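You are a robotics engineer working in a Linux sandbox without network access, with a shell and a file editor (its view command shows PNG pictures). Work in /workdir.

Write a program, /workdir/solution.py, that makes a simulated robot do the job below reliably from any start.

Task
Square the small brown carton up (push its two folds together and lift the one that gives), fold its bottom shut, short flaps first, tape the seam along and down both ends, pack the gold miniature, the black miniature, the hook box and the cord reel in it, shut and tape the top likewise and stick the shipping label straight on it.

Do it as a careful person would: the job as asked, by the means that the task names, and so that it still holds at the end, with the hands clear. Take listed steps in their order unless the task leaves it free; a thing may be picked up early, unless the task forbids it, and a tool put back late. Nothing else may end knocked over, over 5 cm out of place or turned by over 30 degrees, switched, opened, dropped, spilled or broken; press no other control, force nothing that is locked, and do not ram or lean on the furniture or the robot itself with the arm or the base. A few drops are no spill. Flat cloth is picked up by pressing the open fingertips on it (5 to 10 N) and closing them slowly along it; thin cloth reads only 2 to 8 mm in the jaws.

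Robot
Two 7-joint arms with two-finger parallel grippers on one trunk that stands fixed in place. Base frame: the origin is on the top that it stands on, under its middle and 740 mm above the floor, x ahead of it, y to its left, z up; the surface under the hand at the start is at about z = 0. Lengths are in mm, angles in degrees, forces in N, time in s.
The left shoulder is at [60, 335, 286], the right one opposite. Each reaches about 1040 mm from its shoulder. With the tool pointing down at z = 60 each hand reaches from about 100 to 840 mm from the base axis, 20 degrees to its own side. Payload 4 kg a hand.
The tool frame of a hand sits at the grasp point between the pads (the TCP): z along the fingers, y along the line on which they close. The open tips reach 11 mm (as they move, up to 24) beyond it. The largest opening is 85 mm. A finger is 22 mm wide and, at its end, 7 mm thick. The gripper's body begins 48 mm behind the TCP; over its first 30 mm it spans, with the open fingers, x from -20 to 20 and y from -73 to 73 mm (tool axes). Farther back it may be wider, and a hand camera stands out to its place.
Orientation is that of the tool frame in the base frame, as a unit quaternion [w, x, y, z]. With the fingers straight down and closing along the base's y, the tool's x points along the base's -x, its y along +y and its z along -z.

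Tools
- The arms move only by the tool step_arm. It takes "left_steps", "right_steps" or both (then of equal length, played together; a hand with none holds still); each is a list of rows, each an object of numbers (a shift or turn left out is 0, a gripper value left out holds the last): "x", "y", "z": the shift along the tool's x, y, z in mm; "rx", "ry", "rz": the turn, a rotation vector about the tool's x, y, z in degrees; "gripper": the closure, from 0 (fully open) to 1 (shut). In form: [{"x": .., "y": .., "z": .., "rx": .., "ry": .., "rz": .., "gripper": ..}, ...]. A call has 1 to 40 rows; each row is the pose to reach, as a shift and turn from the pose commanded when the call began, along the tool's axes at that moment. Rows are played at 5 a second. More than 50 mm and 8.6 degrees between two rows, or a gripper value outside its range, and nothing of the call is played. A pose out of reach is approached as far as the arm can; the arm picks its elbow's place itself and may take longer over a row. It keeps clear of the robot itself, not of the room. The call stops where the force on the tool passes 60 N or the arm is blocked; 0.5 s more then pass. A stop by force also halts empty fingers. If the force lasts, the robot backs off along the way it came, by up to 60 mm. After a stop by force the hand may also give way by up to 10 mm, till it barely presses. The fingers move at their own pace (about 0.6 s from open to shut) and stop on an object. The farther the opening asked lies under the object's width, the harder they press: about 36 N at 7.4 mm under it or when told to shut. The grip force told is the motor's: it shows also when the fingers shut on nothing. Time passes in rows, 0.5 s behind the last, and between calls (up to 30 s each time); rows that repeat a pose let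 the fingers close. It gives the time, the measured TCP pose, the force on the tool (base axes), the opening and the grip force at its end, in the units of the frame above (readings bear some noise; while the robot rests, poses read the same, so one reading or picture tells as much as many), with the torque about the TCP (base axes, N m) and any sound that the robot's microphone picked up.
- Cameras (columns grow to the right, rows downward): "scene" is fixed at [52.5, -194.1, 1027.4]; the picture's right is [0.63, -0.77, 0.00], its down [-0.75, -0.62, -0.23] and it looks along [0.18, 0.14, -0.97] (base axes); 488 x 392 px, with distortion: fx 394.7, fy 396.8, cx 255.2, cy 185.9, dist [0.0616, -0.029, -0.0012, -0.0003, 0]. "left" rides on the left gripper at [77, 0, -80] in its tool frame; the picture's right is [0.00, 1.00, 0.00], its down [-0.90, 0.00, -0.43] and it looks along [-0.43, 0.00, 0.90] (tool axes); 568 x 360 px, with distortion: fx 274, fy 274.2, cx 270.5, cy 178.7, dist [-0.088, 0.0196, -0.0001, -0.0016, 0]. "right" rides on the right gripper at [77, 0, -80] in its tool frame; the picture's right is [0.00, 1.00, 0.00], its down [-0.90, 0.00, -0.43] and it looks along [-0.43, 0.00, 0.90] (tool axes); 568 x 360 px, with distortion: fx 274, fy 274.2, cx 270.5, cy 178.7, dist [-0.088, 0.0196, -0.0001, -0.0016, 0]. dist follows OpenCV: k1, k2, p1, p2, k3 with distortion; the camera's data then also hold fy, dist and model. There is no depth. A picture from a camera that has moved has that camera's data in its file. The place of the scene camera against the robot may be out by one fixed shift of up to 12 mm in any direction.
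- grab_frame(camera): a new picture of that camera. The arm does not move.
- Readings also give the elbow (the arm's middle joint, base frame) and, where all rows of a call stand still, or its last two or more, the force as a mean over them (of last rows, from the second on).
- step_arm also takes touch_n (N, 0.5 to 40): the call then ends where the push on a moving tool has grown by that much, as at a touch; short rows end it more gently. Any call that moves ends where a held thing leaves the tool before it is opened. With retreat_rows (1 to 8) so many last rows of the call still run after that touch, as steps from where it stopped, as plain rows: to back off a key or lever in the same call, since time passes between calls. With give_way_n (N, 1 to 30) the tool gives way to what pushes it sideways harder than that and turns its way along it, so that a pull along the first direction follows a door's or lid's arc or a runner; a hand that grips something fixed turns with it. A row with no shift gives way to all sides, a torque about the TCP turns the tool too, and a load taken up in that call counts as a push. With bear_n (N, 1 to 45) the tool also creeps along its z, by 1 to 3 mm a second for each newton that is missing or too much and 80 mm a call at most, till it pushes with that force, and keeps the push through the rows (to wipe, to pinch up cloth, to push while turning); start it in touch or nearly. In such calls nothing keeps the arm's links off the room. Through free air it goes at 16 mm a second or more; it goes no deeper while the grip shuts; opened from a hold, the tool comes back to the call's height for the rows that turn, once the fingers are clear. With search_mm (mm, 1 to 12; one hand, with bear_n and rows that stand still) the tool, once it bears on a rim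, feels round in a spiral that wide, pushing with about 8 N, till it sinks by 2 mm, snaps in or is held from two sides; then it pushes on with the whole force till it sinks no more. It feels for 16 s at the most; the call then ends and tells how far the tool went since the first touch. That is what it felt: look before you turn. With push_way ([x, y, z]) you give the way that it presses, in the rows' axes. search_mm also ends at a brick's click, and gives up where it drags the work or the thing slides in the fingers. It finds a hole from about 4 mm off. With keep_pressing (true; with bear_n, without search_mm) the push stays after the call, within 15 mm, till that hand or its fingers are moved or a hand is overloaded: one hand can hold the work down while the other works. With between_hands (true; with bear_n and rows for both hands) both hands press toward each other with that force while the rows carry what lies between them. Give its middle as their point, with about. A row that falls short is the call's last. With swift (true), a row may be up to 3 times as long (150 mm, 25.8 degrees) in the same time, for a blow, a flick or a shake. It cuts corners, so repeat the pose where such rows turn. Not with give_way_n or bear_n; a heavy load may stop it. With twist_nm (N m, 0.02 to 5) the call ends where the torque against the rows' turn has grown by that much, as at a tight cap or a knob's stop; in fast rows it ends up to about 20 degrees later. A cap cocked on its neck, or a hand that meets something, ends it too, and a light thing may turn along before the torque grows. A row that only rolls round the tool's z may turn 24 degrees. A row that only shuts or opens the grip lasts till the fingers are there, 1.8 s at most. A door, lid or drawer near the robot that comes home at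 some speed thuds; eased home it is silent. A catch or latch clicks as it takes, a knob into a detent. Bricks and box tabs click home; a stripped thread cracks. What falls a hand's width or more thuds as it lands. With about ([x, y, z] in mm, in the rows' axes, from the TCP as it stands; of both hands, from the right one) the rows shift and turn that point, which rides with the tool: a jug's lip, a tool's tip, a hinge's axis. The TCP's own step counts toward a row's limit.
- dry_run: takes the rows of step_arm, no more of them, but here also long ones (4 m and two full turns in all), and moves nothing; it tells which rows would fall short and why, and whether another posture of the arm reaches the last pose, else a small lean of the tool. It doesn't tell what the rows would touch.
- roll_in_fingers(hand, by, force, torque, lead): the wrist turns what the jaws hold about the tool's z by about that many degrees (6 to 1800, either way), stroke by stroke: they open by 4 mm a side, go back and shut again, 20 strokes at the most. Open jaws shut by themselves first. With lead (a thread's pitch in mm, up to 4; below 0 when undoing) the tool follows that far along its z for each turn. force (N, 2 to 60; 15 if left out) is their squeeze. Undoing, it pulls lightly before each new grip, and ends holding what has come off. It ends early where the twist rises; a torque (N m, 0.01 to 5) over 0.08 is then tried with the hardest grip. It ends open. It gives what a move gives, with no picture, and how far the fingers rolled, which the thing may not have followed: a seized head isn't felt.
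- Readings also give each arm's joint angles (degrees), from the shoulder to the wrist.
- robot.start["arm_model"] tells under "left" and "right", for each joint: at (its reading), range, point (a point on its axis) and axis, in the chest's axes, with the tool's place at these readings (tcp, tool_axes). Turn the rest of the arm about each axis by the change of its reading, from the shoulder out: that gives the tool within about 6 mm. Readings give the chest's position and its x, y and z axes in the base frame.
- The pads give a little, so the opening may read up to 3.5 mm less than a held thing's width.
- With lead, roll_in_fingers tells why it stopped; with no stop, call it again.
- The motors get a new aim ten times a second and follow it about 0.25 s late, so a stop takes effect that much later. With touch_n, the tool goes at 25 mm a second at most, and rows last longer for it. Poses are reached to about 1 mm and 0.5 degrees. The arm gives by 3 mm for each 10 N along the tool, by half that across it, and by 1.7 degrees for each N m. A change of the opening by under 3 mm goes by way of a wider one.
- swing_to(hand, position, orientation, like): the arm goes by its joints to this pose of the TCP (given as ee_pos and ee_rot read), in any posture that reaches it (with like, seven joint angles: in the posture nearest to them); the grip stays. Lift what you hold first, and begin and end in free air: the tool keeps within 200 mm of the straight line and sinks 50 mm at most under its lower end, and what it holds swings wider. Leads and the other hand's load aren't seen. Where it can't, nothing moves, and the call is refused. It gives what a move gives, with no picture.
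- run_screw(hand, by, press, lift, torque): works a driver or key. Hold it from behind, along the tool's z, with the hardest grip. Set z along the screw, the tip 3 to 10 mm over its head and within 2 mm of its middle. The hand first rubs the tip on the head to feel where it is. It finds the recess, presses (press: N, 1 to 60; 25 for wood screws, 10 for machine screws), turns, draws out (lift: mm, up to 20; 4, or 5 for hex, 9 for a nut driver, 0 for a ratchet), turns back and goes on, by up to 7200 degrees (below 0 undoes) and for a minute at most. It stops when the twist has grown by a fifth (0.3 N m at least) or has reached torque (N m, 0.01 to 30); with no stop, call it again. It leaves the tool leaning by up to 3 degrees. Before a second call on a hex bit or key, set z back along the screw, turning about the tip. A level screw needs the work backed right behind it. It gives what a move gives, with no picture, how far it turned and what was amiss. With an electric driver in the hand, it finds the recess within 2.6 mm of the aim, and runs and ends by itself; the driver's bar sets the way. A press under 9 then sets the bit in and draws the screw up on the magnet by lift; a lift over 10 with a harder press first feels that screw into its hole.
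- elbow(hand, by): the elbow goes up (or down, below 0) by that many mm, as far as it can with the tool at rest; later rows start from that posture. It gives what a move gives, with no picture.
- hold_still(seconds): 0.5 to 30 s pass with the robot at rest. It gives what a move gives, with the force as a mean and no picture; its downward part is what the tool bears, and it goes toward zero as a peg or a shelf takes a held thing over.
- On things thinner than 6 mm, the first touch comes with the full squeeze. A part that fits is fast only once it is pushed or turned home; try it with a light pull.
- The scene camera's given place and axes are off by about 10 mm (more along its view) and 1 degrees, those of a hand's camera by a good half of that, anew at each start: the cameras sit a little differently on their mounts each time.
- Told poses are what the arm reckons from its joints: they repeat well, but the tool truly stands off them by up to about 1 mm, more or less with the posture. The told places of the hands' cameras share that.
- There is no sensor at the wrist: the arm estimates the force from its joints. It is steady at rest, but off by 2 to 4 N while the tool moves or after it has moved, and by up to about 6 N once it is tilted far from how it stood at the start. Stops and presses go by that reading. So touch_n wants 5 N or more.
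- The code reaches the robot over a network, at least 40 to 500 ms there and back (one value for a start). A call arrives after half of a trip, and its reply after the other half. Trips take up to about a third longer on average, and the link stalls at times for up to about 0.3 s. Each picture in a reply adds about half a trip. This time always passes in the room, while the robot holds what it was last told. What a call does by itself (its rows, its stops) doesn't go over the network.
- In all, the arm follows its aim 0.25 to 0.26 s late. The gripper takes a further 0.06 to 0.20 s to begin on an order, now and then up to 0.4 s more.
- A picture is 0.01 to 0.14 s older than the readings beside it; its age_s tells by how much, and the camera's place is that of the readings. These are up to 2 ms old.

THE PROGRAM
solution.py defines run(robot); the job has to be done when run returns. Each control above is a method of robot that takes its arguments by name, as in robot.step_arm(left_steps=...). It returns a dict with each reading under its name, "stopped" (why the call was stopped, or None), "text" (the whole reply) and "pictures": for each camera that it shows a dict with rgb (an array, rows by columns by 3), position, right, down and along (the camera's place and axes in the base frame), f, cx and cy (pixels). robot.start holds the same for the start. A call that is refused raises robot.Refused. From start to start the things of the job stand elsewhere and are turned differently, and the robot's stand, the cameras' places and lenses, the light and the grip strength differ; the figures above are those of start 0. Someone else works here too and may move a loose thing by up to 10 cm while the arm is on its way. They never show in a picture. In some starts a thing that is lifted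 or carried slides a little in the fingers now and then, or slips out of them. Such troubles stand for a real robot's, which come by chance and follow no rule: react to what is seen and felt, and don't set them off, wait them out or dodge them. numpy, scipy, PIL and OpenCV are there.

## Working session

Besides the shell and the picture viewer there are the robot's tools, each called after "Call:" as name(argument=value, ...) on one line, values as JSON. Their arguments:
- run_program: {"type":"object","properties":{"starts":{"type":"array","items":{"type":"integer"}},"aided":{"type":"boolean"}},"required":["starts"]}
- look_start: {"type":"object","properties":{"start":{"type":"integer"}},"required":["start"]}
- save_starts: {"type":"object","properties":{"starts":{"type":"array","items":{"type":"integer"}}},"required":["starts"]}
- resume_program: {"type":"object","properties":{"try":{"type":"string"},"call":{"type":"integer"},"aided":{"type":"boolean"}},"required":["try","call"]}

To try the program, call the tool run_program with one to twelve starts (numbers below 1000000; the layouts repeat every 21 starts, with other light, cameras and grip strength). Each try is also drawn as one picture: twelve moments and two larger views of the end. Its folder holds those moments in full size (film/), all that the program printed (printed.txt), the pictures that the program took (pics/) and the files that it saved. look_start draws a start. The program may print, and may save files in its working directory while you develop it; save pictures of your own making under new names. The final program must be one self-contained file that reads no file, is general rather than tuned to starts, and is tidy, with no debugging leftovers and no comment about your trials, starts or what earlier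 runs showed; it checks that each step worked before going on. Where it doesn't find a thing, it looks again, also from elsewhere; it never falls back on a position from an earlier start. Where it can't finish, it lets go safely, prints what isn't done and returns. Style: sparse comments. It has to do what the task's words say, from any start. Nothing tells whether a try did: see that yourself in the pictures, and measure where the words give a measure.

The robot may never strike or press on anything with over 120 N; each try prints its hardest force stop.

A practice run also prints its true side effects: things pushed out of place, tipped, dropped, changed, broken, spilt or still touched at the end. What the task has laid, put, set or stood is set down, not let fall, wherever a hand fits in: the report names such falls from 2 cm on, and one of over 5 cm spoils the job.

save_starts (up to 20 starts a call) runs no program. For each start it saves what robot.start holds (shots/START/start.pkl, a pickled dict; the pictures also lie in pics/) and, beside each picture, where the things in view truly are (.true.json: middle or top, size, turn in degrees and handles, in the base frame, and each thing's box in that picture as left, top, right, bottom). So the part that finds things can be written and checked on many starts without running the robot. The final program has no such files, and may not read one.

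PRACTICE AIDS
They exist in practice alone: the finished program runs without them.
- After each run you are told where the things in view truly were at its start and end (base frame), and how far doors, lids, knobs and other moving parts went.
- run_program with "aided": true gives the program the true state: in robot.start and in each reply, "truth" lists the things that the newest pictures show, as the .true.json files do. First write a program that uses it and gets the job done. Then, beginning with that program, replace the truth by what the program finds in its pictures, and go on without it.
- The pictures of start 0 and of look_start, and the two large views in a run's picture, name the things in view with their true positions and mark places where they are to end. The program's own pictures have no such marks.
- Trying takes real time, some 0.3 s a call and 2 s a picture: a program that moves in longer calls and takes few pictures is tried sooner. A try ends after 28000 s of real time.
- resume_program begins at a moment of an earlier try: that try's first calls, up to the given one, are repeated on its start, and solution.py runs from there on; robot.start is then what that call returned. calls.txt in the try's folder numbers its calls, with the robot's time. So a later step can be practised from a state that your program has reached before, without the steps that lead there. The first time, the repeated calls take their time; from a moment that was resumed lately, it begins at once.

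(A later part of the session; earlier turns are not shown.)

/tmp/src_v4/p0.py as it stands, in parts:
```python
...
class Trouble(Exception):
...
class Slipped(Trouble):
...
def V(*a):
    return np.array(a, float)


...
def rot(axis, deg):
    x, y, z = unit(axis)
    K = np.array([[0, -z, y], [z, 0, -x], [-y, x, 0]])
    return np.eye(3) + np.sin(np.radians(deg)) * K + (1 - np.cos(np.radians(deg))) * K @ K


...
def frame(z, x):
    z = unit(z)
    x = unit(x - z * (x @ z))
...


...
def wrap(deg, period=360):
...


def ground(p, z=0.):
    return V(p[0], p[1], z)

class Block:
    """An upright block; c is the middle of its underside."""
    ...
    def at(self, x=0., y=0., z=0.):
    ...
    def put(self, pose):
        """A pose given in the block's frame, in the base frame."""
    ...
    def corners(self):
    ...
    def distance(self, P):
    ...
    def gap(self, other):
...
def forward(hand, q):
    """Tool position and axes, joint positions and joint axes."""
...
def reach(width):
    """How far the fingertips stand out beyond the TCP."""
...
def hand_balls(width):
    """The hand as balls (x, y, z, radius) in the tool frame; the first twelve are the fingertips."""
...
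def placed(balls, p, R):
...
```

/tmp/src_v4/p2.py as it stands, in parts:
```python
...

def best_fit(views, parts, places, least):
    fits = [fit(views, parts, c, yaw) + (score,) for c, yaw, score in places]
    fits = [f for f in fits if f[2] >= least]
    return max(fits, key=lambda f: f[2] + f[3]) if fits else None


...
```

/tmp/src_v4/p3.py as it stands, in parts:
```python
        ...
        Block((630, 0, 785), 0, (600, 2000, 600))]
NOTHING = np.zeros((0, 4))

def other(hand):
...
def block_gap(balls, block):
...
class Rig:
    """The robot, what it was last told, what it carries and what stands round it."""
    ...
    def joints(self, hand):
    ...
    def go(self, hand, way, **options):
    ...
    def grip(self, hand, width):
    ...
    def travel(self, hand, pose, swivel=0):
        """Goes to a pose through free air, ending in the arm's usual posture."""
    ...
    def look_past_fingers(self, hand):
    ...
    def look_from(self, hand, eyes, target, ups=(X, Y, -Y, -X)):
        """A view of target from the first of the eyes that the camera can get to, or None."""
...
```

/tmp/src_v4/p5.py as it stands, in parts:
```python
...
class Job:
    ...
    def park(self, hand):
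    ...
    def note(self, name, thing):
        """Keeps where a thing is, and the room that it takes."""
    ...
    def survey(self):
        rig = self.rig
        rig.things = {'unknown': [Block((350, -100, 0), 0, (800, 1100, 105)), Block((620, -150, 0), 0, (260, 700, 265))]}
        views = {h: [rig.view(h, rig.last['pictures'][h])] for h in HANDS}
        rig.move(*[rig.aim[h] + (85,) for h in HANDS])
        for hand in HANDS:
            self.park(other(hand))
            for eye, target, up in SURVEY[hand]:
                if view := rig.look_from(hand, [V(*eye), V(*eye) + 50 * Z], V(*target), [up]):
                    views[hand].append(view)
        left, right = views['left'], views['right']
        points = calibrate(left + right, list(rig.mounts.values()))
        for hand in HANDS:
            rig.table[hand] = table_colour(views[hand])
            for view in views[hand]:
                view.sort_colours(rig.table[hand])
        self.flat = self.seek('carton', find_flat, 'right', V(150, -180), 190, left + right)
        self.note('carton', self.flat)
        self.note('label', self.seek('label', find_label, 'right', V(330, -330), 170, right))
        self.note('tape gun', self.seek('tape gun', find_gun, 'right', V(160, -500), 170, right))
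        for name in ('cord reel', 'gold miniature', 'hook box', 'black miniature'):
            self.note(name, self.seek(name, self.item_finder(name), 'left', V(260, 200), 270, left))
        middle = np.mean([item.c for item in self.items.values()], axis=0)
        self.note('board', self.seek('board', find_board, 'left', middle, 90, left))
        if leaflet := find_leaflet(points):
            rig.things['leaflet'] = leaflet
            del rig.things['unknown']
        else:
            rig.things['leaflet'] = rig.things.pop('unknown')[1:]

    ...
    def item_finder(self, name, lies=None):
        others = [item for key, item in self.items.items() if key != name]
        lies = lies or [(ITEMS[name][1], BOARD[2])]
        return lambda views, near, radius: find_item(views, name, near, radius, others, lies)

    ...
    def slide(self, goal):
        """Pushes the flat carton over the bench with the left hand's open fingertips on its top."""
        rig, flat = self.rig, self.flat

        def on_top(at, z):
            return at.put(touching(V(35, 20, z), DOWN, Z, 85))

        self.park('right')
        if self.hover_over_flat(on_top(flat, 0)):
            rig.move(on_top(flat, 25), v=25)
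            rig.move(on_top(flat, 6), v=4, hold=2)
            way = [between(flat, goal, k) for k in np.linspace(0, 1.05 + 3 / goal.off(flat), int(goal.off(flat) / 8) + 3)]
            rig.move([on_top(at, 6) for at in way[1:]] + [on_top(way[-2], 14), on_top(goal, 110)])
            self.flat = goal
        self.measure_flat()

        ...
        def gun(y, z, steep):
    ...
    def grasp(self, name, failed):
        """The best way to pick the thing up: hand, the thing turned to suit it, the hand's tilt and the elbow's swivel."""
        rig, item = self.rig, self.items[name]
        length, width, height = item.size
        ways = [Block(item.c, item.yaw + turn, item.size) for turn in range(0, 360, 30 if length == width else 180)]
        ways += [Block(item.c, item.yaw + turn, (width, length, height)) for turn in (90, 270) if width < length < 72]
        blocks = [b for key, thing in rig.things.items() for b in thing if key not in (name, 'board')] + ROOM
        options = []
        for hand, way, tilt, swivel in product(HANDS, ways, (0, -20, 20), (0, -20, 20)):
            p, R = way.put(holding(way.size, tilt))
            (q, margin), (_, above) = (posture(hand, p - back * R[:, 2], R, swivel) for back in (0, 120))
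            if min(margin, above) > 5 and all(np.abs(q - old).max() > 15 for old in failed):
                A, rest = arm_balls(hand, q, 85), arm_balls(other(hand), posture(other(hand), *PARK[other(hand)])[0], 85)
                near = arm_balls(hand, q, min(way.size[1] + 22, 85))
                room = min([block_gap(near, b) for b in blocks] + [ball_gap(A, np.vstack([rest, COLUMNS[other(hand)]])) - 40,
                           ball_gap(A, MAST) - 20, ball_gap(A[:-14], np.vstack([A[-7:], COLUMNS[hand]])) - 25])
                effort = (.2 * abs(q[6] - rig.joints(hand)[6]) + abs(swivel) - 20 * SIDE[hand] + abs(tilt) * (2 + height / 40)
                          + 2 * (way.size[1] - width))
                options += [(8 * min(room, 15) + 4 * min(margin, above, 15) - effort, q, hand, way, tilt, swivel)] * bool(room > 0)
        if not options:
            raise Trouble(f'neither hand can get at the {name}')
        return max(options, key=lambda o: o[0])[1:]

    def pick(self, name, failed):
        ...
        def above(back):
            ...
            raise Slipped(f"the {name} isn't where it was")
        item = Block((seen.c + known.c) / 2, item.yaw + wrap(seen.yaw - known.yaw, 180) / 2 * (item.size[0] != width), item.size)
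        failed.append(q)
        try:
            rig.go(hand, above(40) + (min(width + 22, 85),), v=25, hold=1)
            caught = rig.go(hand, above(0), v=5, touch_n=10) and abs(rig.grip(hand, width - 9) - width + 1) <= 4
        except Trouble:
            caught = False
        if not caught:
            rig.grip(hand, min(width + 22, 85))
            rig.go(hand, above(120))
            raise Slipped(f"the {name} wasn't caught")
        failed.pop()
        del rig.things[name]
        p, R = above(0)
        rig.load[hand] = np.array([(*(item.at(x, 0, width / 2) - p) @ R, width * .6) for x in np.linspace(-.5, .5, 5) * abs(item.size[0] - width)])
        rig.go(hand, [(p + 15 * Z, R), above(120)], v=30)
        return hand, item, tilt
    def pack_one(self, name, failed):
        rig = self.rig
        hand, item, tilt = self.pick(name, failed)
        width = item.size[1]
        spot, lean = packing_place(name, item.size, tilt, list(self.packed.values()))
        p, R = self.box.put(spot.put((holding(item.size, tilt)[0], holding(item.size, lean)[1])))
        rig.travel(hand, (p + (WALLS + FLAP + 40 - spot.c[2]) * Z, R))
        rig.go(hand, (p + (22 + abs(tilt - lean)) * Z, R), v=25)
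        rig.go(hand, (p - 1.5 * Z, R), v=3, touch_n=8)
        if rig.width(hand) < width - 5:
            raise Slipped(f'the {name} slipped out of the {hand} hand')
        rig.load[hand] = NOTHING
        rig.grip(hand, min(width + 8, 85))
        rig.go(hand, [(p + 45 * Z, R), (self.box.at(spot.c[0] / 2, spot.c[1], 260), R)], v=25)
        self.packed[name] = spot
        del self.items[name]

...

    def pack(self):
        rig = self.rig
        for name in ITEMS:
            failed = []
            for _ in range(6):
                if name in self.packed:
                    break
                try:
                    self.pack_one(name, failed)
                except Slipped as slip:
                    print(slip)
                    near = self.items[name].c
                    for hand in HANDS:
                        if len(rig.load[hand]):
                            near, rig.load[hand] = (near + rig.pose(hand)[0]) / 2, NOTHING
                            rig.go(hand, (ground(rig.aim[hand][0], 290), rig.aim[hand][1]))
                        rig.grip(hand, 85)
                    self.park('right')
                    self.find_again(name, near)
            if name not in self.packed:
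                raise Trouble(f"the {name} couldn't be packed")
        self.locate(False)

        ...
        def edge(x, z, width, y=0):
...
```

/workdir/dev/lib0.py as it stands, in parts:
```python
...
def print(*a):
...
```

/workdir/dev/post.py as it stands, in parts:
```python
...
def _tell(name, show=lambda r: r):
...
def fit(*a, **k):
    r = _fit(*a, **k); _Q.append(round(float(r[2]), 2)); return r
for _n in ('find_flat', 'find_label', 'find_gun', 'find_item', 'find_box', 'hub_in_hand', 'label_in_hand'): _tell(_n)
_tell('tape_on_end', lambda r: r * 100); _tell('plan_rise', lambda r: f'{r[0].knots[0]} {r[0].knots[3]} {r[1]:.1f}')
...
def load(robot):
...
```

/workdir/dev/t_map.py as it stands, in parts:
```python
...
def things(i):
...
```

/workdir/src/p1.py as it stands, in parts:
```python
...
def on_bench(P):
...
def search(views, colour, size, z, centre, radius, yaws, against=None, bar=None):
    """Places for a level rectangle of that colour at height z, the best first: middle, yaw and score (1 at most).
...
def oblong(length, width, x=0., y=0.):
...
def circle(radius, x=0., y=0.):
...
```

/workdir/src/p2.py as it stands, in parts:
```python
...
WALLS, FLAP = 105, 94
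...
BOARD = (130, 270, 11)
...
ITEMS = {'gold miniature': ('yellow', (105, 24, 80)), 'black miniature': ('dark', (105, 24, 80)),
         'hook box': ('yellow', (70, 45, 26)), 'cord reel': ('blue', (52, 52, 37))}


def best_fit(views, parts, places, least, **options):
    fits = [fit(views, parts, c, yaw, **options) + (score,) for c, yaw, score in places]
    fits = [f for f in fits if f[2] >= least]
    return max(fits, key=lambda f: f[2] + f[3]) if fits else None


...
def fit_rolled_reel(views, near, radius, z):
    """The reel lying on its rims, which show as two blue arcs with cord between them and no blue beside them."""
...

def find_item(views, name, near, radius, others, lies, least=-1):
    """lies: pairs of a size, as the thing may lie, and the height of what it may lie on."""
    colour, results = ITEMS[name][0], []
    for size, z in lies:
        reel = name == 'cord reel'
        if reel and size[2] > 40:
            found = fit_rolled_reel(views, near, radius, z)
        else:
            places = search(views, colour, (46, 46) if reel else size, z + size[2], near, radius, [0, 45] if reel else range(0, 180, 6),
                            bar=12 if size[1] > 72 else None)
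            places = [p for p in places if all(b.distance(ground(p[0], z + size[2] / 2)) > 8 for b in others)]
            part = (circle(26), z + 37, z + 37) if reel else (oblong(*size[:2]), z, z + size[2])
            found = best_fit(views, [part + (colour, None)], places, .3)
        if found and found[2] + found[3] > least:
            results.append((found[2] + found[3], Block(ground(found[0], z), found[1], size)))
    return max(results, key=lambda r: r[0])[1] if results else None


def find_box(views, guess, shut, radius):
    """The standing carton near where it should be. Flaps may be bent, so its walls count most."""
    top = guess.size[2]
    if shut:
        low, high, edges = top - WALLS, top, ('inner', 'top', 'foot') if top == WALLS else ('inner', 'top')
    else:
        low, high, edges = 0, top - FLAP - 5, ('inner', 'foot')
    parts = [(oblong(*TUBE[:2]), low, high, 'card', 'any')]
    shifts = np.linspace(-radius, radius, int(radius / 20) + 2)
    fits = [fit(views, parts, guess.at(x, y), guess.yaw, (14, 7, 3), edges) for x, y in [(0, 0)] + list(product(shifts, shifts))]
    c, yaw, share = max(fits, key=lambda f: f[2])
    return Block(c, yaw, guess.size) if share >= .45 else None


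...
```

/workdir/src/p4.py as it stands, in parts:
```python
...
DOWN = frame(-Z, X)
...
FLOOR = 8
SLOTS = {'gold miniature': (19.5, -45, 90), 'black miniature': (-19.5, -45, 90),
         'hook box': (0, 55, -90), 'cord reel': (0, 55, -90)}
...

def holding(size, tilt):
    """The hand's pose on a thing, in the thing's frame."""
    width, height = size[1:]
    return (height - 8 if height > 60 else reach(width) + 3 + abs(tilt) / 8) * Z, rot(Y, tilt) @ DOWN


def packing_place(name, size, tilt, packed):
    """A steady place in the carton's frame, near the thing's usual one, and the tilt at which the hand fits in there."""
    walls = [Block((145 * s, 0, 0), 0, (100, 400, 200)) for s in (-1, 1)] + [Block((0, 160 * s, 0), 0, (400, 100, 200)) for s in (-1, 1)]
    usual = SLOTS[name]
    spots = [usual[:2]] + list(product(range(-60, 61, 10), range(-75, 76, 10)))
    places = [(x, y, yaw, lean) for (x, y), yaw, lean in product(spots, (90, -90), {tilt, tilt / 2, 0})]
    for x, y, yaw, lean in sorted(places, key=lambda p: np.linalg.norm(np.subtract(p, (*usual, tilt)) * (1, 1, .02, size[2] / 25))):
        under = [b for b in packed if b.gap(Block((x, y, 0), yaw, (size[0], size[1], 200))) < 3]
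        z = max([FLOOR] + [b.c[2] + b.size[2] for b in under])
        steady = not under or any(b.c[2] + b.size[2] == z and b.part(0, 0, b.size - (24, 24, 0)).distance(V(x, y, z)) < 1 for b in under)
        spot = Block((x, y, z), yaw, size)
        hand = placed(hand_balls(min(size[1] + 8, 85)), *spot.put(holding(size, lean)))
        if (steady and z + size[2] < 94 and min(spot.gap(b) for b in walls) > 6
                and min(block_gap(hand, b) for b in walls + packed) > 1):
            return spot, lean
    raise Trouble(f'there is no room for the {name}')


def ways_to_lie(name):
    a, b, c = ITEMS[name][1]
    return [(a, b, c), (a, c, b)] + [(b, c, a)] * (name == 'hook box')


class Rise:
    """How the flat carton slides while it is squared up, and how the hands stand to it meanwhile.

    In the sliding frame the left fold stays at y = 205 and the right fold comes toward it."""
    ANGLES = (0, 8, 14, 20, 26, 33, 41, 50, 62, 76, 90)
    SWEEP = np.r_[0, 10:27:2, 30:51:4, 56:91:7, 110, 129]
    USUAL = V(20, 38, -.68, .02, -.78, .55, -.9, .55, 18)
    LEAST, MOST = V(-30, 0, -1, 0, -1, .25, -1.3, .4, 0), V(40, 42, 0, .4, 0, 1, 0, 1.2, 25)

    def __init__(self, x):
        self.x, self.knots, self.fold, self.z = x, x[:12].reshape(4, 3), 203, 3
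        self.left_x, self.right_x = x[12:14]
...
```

```bash
cd /workdir; python3 - <<'E'
p='/workdir/src/p2.py'; s=open(p).read()
s=s.replace('''def best_fit(views, parts, places, least, **options):
    fits = [fit(views, parts, c, yaw, **options) + (score,) for c, yaw, score in places]''','''def best_fit(views, parts, places, least):
    fits = [fit(views, parts, c, yaw) + (score,) for c, yaw, score in places]''')
old=s[s.index("def find_item"):s.index("def find_box")]
new='''def lies_flat(size):
    """Whether this is a miniature on its face or back: only its frame has its colour, and it barely fits between the fingers."""
    return size[1] > 72


def sightings(views, name, near, radius, others, lies):
    """Scores (2 at most) and places. lies: pairs of a size, as the thing may lie, and the height of what it may lie on."""
    colour, results = ITEMS[name][0], []
    for size, z in lies:
        reel, top = name == 'cord reel', z + size[2]
        if reel and size[2] > 40:
            found = fit_rolled_reel(views, near, radius, z)
        else:
            places = search(views, colour, (46, 46) if reel else size, top, near, radius, [0, 45] if reel else range(0, 180, 6),
                            bar=12 if lies_flat(size) else None)
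            places = [p for p in places if on_bench(p[0]) and all(b.distance(ground(p[0], z + size[2] / 2)) > 8 for b in others)]
            part = circle(26) if reel else oblong(*size[:2]), z if colour == 'yellow' else top, top, colour, None
            found = best_fit(views, [part], places, .3)
        if found:
            results.append((found[2] + found[3], Block(ground(found[0], z), found[1], size)))
    return results


def best(sighted):
    return max(sighted, key=lambda s: s[0], default=(0, None))


'''
s=s.replace(old,new); open(p,'w').write(s)

p='/workdir/src/p4.py'; s=open(p).read()
old=s[s.index("def holding(size, tilt)"):s.index("class Rise")]
new='''def holding(size, tilt):
    """The hand's pose on a thing, in the thing's frame."""
    width, height = size[1:]
    return (height - 8 if height > 60 else reach(width) + 3 + abs(tilt) / 8 + 4 * lies_flat(size)) * Z, rot(Y, tilt) @ DOWN


def packing_place(name, size, tilt, packed):
    """A steady place in the carton's frame, near the thing's usual one, and the pose at which the hand fits in there."""
    walls = [Block((145 * s, 0, 0), 0, (100, 400, 200)) for s in (-1, 1)] + [Block((0, 160 * s, 0), 0, (400, 100, 200)) for s in (-1, 1)]
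    usual = SLOTS[name]
    spots = [usual[:2]] + list(product(range(-60, 61, 5), range(-80, 81, 5)))
    places = [(x, y, yaw, lean, roll) for (x, y), yaw, lean, roll
              in product(spots, (90, -90, 0, 180), {tilt, tilt / 2, 0}, (0, -18, 18) if lies_flat(size) else [0])]

    def cost(place):
        x, y, yaw, lean, roll = np.subtract(place, (*usual, tilt, 0))
        return np.linalg.norm([x, y, .02 * yaw, .3 * (yaw % 180), lean * size[2] / 25, 5 * roll])

    for x, y, yaw, lean, roll in sorted(places, key=cost):
        column = Block((x, y, 0), yaw, (size[0], size[1], 200))
        if (np.abs(column.corners()[:, :2]) > (89, 104)).any():
            continue
        under = [b for b in packed if b.gap(column) < 3]
        z = max([FLOOR] + [b.c[2] + b.size[2] for b in under])
        steady = not under or any(b.c[2] + b.size[2] == z and b.part(0, 0, b.size - (24, 24, 0)).distance(V(x, y, z)) < 1 for b in under)
        if steady and z + size[2] < 94:
            spot = Block((x, y, z), yaw, size)
            pose = spot.put((holding(size, tilt)[0] + .5 * abs(roll) * Z, rot(X, roll) @ holding(size, lean)[1]))
            if min(block_gap(placed(hand_balls(min(size[1] + 8, 85)), *pose), b) for b in walls + packed) > 1:
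                return spot, pose, abs(tilt - lean) + abs(roll)
    raise Trouble(f'there is no room for the {name}')


def ways_to_lie(name):
    """Sizes that the thing may lie with, and heights at which it may: on the bench, on the board or on its edge."""
    a, b, c = ITEMS[name][1]
    sizes = [(a, b, c), (a, c, b)] + [(b, c, a)] * (name == 'hook box')
    return [(size, z) for size in sizes for z in np.linspace(0, BOARD[2], 2 + lies_flat(size))]


'''
s=s.replace(old,new)
s=s.replace('''    """A steady place in the carton's frame, near the thing's usual one, and the pose at which the hand fits in there."""''','''    """A steady place in the carton's frame near the thing's usual one, the hand's pose there and how far that tips the thing."""''')
open(p,'w').write(s)

p='/workdir/src/p5.py'; s=open(p).read()
s=s.replace("""        return lambda views, near, radius: find_item(views, name, near, radius, others, lies)""","""        return lambda views, near, radius: best(sightings(views, name, near, radius, others, lies))[1]""")
s=s.replace("""            if min(margin, above) > 5 and all(np.abs(q - old).max() > 15 for old in failed):""","""            if min(margin, above) > 5:""")
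s=s.replace("""                          + 2 * (way.size[1] - width))""","""                          + 2 * (way.size[1] - width) + 150 * sum(np.abs(q - old).max() < 15 for old in failed))""")
old=s[s.index("        self.park(other(hand))\n        rig.travel(hand, above(120), swivel)"):s.index("        if not caught:\n            rig.grip(hand, min(width + 22")]
new='''        self.park(other(hand))
        rig.travel(hand, above(120), swivel)
        failed.append(q)
        seen = self.item_finder(name, [(known.size, known.c[2])])([rig.look_past_fingers(hand)], known.c, 12)
        if not seen or (np.abs((seen.c - known.c) @ known.R)[:2] > (16, 9)).any():
            raise Slipped(f"the {name} isn't where it was")
        trust = 1 if lies_flat(item.size) else .5
        turn = wrap(seen.yaw - known.yaw, 180) * (item.size[0] != width)
        item = Block(known.c + trust * (seen.c - known.c), item.yaw + trust * turn, item.size)
        try:
            rig.go(hand, above(40) + (min(width + 22, 85),), v=25, hold=1)
            rig.go(hand, above(0), v=5, touch_n=10)
            caught = rig.pose(hand)[0][2] < above(10)[0][2] and abs(rig.grip(hand, width - 9) - width + 1) <= 4
        except Trouble:
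            caught = False
'''
s=s.replace(old,new)
old=s[s.index("        spot, lean = packing_place("):s.index("    def pack(self):")]
new='''        spot, pose, tipped = packing_place(name, item.size, tilt, list(self.packed.values()))
        p, R = self.box.put(pose)
        rig.travel(hand, (p + (WALLS + FLAP + 40 - spot.c[2]) * Z, R))
        rig.go(hand, (p + (22 + tipped) * Z, R), v=25)
        rig.go(hand, (p - 1.5 * Z, R), v=3, touch_n=8)
        if rig.width(hand) < width - 5:
            raise Slipped(f'the {name} slipped out of the {hand} hand')
        rig.load[hand] = NOTHING
        rig.grip(hand, min(width + 8, 85))
        inward = (self.box.c - p) @ R[:, 1] / 2 * R[:, 1]
        rig.go(hand, [(p + 45 * Z, R), (ground(p + inward, 260), R)], v=25)
        self.packed[name] = spot
        del self.items[name]

    def find_again(self, name, near):
        """Looks for a thing that has been moved or has fallen: round near, in the carton, then all over the bench."""
        rig, box, sighted = self.rig, self.box, []
        rig.things.pop(name, None)
        others = [b for key, thing in rig.things.items() for b in thing if key not in ('board', 'carton')] + FEET
        others += [Block(box.at(*b.c), box.yaw + b.yaw, b.size) for b in self.packed.values()]
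        for hand, middle in (('left', near), ('left', box.c), ('left', (460, 240)), ('left', (170, 240)), ('right', (370, -130)), ('right', (170, -380))):
            self.park(other(hand))
            views = [rig.look_from(hand, [ground(middle) + (x + more, y, 420) for more in (0, 60, 120)], ground(middle))
                     for x, y in ((70, 0), (-20, 85), (-20, -85))]
            if len(views := list(filter(None, views))) > 1:
                sighted += sightings(views, name, middle, 240, others, ways_to_lie(name))
            if best(sighted)[0] > 1.1:
                break
        score, item = best(sighted)
        if score < .6:
            raise Trouble(f"the {name} wasn't found")
        if box.distance(item.at(z=20)) < 0:
            self.packed[name] = Block((item.c - box.c) @ box.R, item.yaw - box.yaw, item.size)
            del self.items[name]
        else:
            self.note(name, item)

'''
s=s.replace(old,new)
s=s.replace("""                    self.park('right')
                    self.find_again(name, near)""","""                    self.find_again(name, near)""")
s=s.replace("near, rig.load[hand] = (near + rig.pose(hand)[0]) / 2, NOTHING","near, rig.load[hand] = rig.pose(hand)[0], NOTHING")
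open(p,'w').write(s)
E
grep -n "^MAST\|^NOTHING\|def ground" -A1 src/p*.py | head; sed -i 's/^NOTHING = np.zeros((0, 4))/FEET = [Block((x, y, 0), 0, (120, 120, 100)) for x, y in ((0, 0), (60, 330), (60, -330))]\nNOTHING = np.zeros((0, 4))/' src/p3.py src/p4.py; grep -n "^FEET" src/*.py
sed -i "s/'find_item', //" dev/post.py; cat >> dev/post.py <<'E'
_tell('sightings', lambda r: [f'{s:.2f} {b.c} {b.yaw:.0f} h{b.size[2]:.0f}' for s, b in sorted(r, key=lambda x: -x[0])[:2]])
E
cat > /tmp/d5.py <<'E'
exec(open('/workdir/dev/pic.py').read())
from multiprocessing import Pool
def sizes(name):
    out=[]
    for s in {s for s,z in ways_to_lie(name)}:
        out.append(s)
        if s[1]<s[0]<72: out.append((s[1],s[0],s[2]))
    return out
def one(a):
    odd,so,hk,tilt=a; packed=[]; txt=[]; t=time.time()
    try:
        for name in ITEMS:
            size=so if name==odd else hk if name=='hook box' else ITEMS[name][1]
            sp,pose,tip=packing_place(name,size,tilt if name==odd else 0,packed); packed.append(sp); txt.append(f'{sp.c.astype(int).tolist()}{sp.yaw:.0f}/{tip:.0f}'.replace(' ',''))
    except Trouble as e: return f'BAD {a} {txt}'
    return f'{odd[:4]} {so} {" ".join(txt)} {time.time()-t:.1f}s' if tilt==0 and hk[0]==70 else ''
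jobs=[(odd,so,hk,tilt) for odd in ITEMS for so in sizes(odd) for hk in ((70,45,26),(45,70,26)) for tilt in (0,20,-20)]
with Pool(4) as p: print('\n'.join(filter(None,p.map(one,jobs))))
E
python3 /tmp/d5.py
```

```text
src/p0.py:66:def ground(p, z=0.):
src/p0.py-67-    return V(p[0], p[1], z)
--
src/p3.py:5:MAST = np.array([(0, 0, z, 52) for z in (10, 45)] + [(x, 0, 101, 26) for x in (50, 25, 0, -25, -50)]
src/p3.py-6-                + [(-.2 * z, 0, 110 + z, 20) for z in range(0, 700, 25)])
--
src/p3.py:11:NOTHING = np.zeros((0, 4))
src/p3.py-12-
src/p3.py:11:FEET = [Block((x, y, 0), 0, (120, 120, 100)) for x, y in ((0, 0), (60, 330), (60, -330))]
BAD ('gold miniature', (105, 80, 24), (70, 45, 26), 0) ['[19,-45,8]90/0', '[-20,25,8]0/0', '[0,-25,32]90/0']
BAD ('gold miniature', (105, 80, 24), (70, 45, 26), 20) ['[19,-45,8]90/0', '[-20,25,8]0/0', '[0,-25,32]90/0']
BAD ('gold miniature', (105, 80, 24), (70, 45, 26), -20) ['[20,-40,8]-90/0', '[-20,30,8]0/0', '[0,-20,32]90/0']
gold (105, 24, 80) [19,-45,8]90/0 [-19,-45,8]90/0 [0,55,8]-90/0 [0,55,34]-90/0 0.1s
BAD ('black miniature', (105, 80, 24), (70, 45, 26), 0) ['[19,-45,8]90/0']
BAD ('black miniature', (105, 80, 24), (70, 45, 26), 20) ['[19,-45,8]90/0']
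BAD ('black miniature', (105, 80, 24), (70, 45, 26), -20) ['[19,-45,8]90/0']
BAD ('black miniature', (105, 80, 24), (45, 70, 26), 0) ['[19,-45,8]90/0']
BAD ('black miniature', (105, 80, 24), (45, 70, 26), 20) ['[19,-45,8]90/0']
BAD ('black miniature', (105, 80, 24), (45, 70, 26), -20) ['[19,-45,8]90/0']
blac (105, 24, 80) [19,-45,8]90/0 [-19,-45,8]90/0 [0,55,8]-90/0 [0,55,34]-90/0 0.1s
BAD ('hook box', (45, 26, 70), (70, 45, 26), 0) ['[19,-45,8]90/0', '[-19,-45,8]90/0', '[0,55,8]-90/0']
BAD ('hook box', (45, 26, 70), (70, 45, 26), 20) ['[19,-45,8]90/0', '[-19,-45,8]90/0', '[0,55,8]-90/0']
BAD ('hook box', (45, 26, 70), (70, 45, 26), -20) ['[19,-45,8]90/0', '[-19,-45,8]90/0', '[0,40,8]90/0']
BAD ('hook box', (45, 26, 70), (45, 70, 26), 0) ['[19,-45,8]90/0', '[-19,-45,8]90/0', '[0,55,8]-90/0']
BAD ('hook box', (45, 26, 70), (45, 70, 26), 20) ['[19,-45,8]90/0', '[-19,-45,8]90/0', '[0,55,8]-90/0']
BAD ('hook box', (45, 26, 70), (45, 70, 26), -20) ['[19,-45,8]90/0', '[-19,-45,8]90/0', '[0,40,8]90/0']
BAD ('hook box', (26, 45, 70), (70, 45, 26), 0) ['[19,-45,8]90/0', '[-19,-45,8]90/0', '[0,55,8]-90/0']
BAD ('hook box', (26, 45, 70), (70, 45, 26), 20) ['[19,-45,8]90/0', '[-19,-45,8]90/0', '[0,55,8]-90/0']
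BAD ('hook box', (26, 45, 70), (70, 45, 26), -20) ['[19,-45,8]90/0', '[-19,-45,8]90/0', '[0,40,8]90/0']
BAD ('hook box', (26, 45, 70), (45, 70, 26), 0) ['[19,-45,8]90/0', '[-19,-45,8]90/0', '[0,55,8]-90/0']
BAD ('hook box', (26, 45, 70), (45, 70, 26), 20) ['[19,-45,8]90/0', '[-19,-45,8]90/0', '[0,55,8]-90/0']
BAD ('hook box', (26, 45, 70), (45, 70, 26), -20) ['[19,-45,8]90/0', '[-19,-45,8]90/0', '[0,40,8]90/0']
hook (70, 45, 26) [19,-45,8]90/0 [-19,-45,8]90/0 [0,55,8]-90/0 [0,55,34]-90/0 0.2s
hook (45, 70, 26) [19,-45,8]90/0 [-19,-45,8]90/0 [0,55,8]-90/0 [0,55,34]-90/0 0.1s
hook (70, 26, 45) [19,-45,8]90/0 [-19,-45,8]90/0 [0,55,8]-90/0 [0,55,53]-90/0 0.1s
hook (26, 70, 45) [19,-45,8]90/0 [-19,-45,8]90/0 [0,55,8]-90/0 [0,55,53]-90/0 0.1s
BAD ('hook box', (26, 70, 45), (70, 45, 26), -20) ['[19,-45,8]90/0', '[-19,-45,8]90/0', '[0,35,8]-90/10']
BAD ('hook box', (26, 70, 45), (45, 70, 26), -20) ['[19,-45,8]90/0', '[-19,-45,8]90/0', '[0,35,8]-90/10']
cord (52, 52, 37) [19,-45,8]90/0 [-19,-45,8]90/0 [0,55,8]-90/0 [0,55,34]-90/0 0.1s
cord (52, 37, 52) [19,-45,8]90/0 [-19,-45,8]90/0 [0,55,8]-90/0 [0,55,34]-90/0 0.1s
cord (37, 52, 52) [19,-45,8]90/0 [-19,-45,8]90/0 [0,55,8]-90/0 [0,55,34]-90/0 0.1s
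```

```bash
cd /workdir; sed -i 's/if b.gap(column) < 3\]/if b.gap(column) < 2]/; s/z + size\[2\] < 94:/z + size[2] < 96:/' src/p4.py; python3 /tmp/d5.py | grep -v "hook box', (45, 26\|hook box', (26, 45\|^hook\|^cord"
```

```text
gold (105, 80, 24) [19,-45,8]90/0 [-20,25,8]0/0 [0,-25,32]90/0 [0,65,8]-90/0 0.9s
gold (105, 24, 80) [19,-45,8]90/0 [-19,-45,8]90/0 [0,55,8]-90/0 [0,55,34]-90/0 0.1s
blac (105, 80, 24) [19,-45,8]90/0 [-35,30,8]-90/18 [-10,55,32]-90/0 [0,55,58]-90/0 1.0s
blac (105, 24, 80) [19,-45,8]90/0 [-19,-45,8]90/0 [0,55,8]-90/0 [0,55,34]-90/0 0.1s
BAD ('hook box', (26, 70, 45), (70, 45, 26), -20) ['[19,-45,8]90/0', '[-19,-45,8]90/0', '[0,35,8]-90/10']
BAD ('hook box', (26, 70, 45), (45, 70, 26), -20) ['[19,-45,8]90/0', '[-19,-45,8]90/0', '[0,35,8]-90/10']
```

```bash
cd /workdir; python3 - <<'E'
p='/workdir/src/p4.py'; s=open(p).read()
s=s.replace("    for x, y, yaw, lean, roll in sorted(places, key=cost):","    for apart, (x, y, yaw, lean, roll) in product((8, 2), sorted(places, key=cost)):")
s=s.replace("if b.gap(column) < 2]","if b.gap(column) < apart]").replace("b.part(0, 0, b.size - (24, 24, 0))","b.part(0, 0, b.size * (.4, .4, 1))")
open(p,'w').write(s)
E
python3 /tmp/d5.py | grep -v "hook box', (45, 26\|hook box', (26, 45"
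cat > /tmp/x_slip.py <<'E'

LAST = 6
_rng = None; _armed = {}
_pick, _swing, _go, _pack = Job.pick, Rig.swing, Rig.go, Job.pack
def pack(job):
    global _rng
    _rng = np.random.default_rng(int(abs(job.label.c[:2].sum() * 3 + job.gun.c[0]) // 5) + SEED)
    names = list(ITEMS)
    for n in (names[_rng.integers(2)], names[2 + _rng.integers(2)]): _armed[n] = _rng.uniform(-.15, 1.25)
    log('ARMED', _armed); _pack(job)
def drop(rig, hand):
    log('DROP', rig.pose(hand)[0]); rig.fall = None
    load, rig.load[hand] = rig.load[hand], NOTHING
    rig.grip(hand, 85); rig.load[hand] = load
    raise Slipped('forced')
def pick(job, name, failed):
    job.rig.fall = None
    r = _pick(job, name, failed)
    if name in _armed:
        k = _armed.pop(name); p = job.rig.pose(r[0])[0]
        if k < 0: drop(job.rig, r[0])
        job.rig.fall = (k, p, np.linalg.norm(p - job.box.at(z=300)))
    return r
def swing(rig, hand, q, pose=None):
    if getattr(rig, 'fall', None) and len(rig.load[hand]):
        k, p, d = rig.fall; q0 = rig.joints(hand)
        for t in np.linspace(.1, 1, 10):
            if k < 1 and np.linalg.norm(forward(hand, q0 + (q - q0) * t)[0] - p) > k * d * .9:
                _swing(rig, hand, q0 + (q - q0) * t); drop(rig, hand)
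    _swing(rig, hand, q, pose)
def go(rig, hand, way, **k):
    if getattr(rig, 'fall', None) and len(rig.load[hand]):
        p, R = rig.aim[hand]; _go(rig, hand, (p + (way[0] - p) * _rng.uniform(.05, .8), R), v=25); drop(rig, hand)
    return _go(rig, hand, way, **k)
Job.pick, Rig.swing, Rig.go, Job.pack = pick, swing, go, pack
SEED = 0
E
cat dev/simall.sh; grep -n "SKIP\|truth" dev/sim2.py | head
```

```text
gold (105, 80, 24) [19,-45,8]90/0 [-20,30,8]0/0 [5,-25,32]90/0 [0,-20,58]90/0 1.1s
gold (105, 24, 80) [19,-45,8]90/0 [-19,-45,8]90/0 [0,55,8]-90/0 [0,55,34]-90/0 0.1s
blac (105, 80, 24) [19,-45,8]90/0 [-35,30,8]-90/18 [-40,35,32]0/0 [-30,35,58]0/0 2.2s
blac (105, 24, 80) [19,-45,8]90/0 [-19,-45,8]90/0 [0,55,8]-90/0 [0,55,34]-90/0 0.1s
hook (70, 45, 26) [19,-45,8]90/0 [-19,-45,8]90/0 [0,55,8]-90/0 [0,55,34]-90/0 0.1s
hook (45, 70, 26) [19,-45,8]90/0 [-19,-45,8]90/0 [0,55,8]-90/0 [0,55,34]-90/0 0.1s
hook (70, 26, 45) [19,-45,8]90/0 [-19,-45,8]90/0 [0,55,8]-90/0 [0,55,53]-90/0 0.1s
hook (26, 70, 45) [19,-45,8]90/0 [-19,-45,8]90/0 [0,55,8]-90/0 [0,55,53]-90/0 0.1s
cord (52, 52, 37) [19,-45,8]90/0 [-19,-45,8]90/0 [0,55,8]-90/0 [0,55,34]-90/0 0.1s
cord (52, 37, 52) [19,-45,8]90/0 [-19,-45,8]90/0 [0,55,8]-90/0 [0,55,34]-90/0 0.1s
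cord (37, 52, 52) [19,-45,8]90/0 [-19,-45,8]90/0 [0,55,8]-90/0 [0,55,34]-90/0 0.1s
#!/bin/bash
cd /workdir; L=${@:-$(seq 0 19)}
for i in $L; do echo $i; done | xargs -P 2 -I{} sh -c 'Q=1 OMP_NUM_THREADS=1 python3 dev/sim2.py {} > /tmp/out{}.txt 2>&1'
for i in $L; do cat /tmp/out$i.txt | tail -4 | cut -c1-420; done
29:    if os.environ.get('SKIP'):
```

```bash
cd /workdir; sed -n 20,60p dev/sim2.py | cut -c1-220; python3 dev/build.py dev; python3 -m pyflakes solution.py 2>/dev/null | head
```

```text
    give, move, grip, width = Rig.give, Rig.move, Rig.grip, Rig.width
    Rig.give = lambda s, h, *p: give(s, h, *p) if name() in ('move', '_show') else V(0, (9 if s.aim[h][0][1] > -150 else -9) if p else 5 * g['SIDE'][h], 0) + V(3, 0, 0) * (h == 'left')
    def mv(s, left=None, right=None, **k):
        if name() == 'lift_fold' and k.get('touch_n') in (6, 8):
            p, R = s.aim['left']; move(s, (p - V(0, 0, 9) if k['touch_n'] == 6 else p - 14 * k['within'].R[:, 1], R)); return False
        return move(s, left, right, **k)
    Rig.move = mv
    Rig.grip = lambda s, h, w: (grip(s, h, 22 if w == 0 else w + 9 * (w + 9 in (24, 45, 52, 70))), width(s, h))[1]
    Rig.width = lambda s, h: max(width(s, h), 2)
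    if os.environ.get('SKIP'):
        def stand(s): s.box = B((0, 0, 0), 0, g['TUBE']); s.box = s.work_place(); s.note('carton', s.box); s.locate(False)
        Job.square_up = lambda s: 0; Job.bring0 = Job.bring; Job.bring = lambda s: stand(s) if s.box is None else s.bring0()
    check = f.check; fixed = {k: f.obs[k] for k in ('table', 'rwall', 'bwall', 'cabinet')}; job = []
    init = Job.__init__
    def init2(s, r): init(s, r); job.append(s)
    Job.__init__ = init2
    def chk(hands):
        rig = job[0].rig; f.obs = dict(fixed); f.carton = None
        f.obs['mast'] = lambda P: np.minimum(g['BRACKET'].distance(P), (np.linalg.norm(P[:, None] - g['MAST'][:, :3], axis=2) - g['MAST'][:, 3]).min(1))
        for n, bl in rig.things.items():
            if n == 'carton':
                if f.tag.endswith('*'): f.obs[n] = bl[0].distance
            elif not (n == 'tape gun' and 'gun' in f.tag or n in ('label', 'feeder') and 'label' in f.tag or n in g['ITEMS'] and ('pack' in f.tag or 'pick' in f.tag) or n == 'board' and ('pack' in f.tag or 'pick' in f.ta
                f.obs[n] = lambda P, bl=bl: np.min([b.distance(P) for b in bl], 0)
        f.load = {h: x for h, x in rig.load.items() if len(x)}; check(hands)
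    f.check = chk; t = time.time(); g['run'](f)
    W = {}
    for (tg, k), v in f.worst.items():
        if v < (4 if '.q' in k else 6) and k != 'arms camera/knuckle': key = tg.split(':')[0] + '*' * tg.endswith('*'), k; W[key] = min(W.get(key, (99,)), (v, tg.split(':')[-1]))
    print(i, f'{f.t:.0f}s cpu {time.time()-t:.0f}', *[l.strip()[11:] for l in open('log.txt') if '= plan_rise' in l][-1:], *[f'{t}{v[1]}:{k}={v[0]:.0f}' for (t, k), v in W.items()])
```

```bash
cd /workdir; sed -n 8,19p dev/sim2.py | cut -c1-260
```

```text
for i in map(int, sys.argv[1:]):
    g = {'SIM': True}; exec(src, g); f = Fake(i, VERBOSE); B = g['Block']; V = g['V']; Rig, Job = g['Rig'], g['Job']
    T, leaf = true_things(g, i)
    if os.environ.get('LAST'): g['LAST'] = int(os.environ['LAST'])
    class Pic:
        def sort_colours(s, t): pass
    Rig.view = lambda *a: Pic(); Rig.look = lambda *a: Pic()
    g['calibrate'] = g['table_colour'] = lambda *a: 0
    g['find_flat'] = lambda *a: job[0].flat or T['carton']; g['find_label'] = lambda *a: T['label']; g['find_gun'] = lambda *a: job[0].gun or T['tape gun']
    g['find_board'] = lambda *a: T['board']; g['find_item'] = lambda v, n, *a: T[n]; g['find_leaflet'] = lambda p: leaf
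    g['find_box'] = lambda v, guess, *a: guess; g['hub_in_hand'] = g['label_in_hand'] = lambda *a: np.zeros(4); g['tape_on_end'] = lambda *a: 1
    name = lambda k=2: sys._getframe(k).f_code.co_name
```

```bash
cd /workdir; sed -i "s/g\['find_item'\] = lambda v, n, \*a: T\[n\]/g['sightings'] = lambda v, n, *a: [(2, T[n])]/" dev/sim2.py; SKIP=1 LAST=6 bash dev/simall.sh 0 4 14 17; grep -c "" log.txt; python3 dev/build.py dev /tmp/x_slip.py
```

```text
0 568s cpu 16 fold_long_flaps1440:r.q6=3 view_box*1210*:r.q6=3 tape*1521*:r.q6=1 tape1541:r.q6=-1 park*1104*:r.q6=-1 move_carton1121:r.q6=3 pack_one1703:r.q4=3
4 543s cpu 9 fold_long_flaps1440:r.q6=2 view_box*1210*:r.q6=2 tape*1521*:r.q6=0 tape1541:r.q6=-1 park*1104*:r.q6=-1 move_carton1121:r.q6=3
14 536s cpu 9 fold_long_flaps1440:r.q6=3 view_box*1210*:r.q6=3 tape*1521*:r.q6=3 tape1541:r.q6=1 park*1104*:r.q6=1
17 542s cpu 15 fold_long_flaps1440:r.q6=3 view_box*1210*:r.q6=3 tape1541:r.q6=-1 park*1104*:r.q6=-1 move_carton1121:r.q6=3
grep: log.txt: No such file or directory
```

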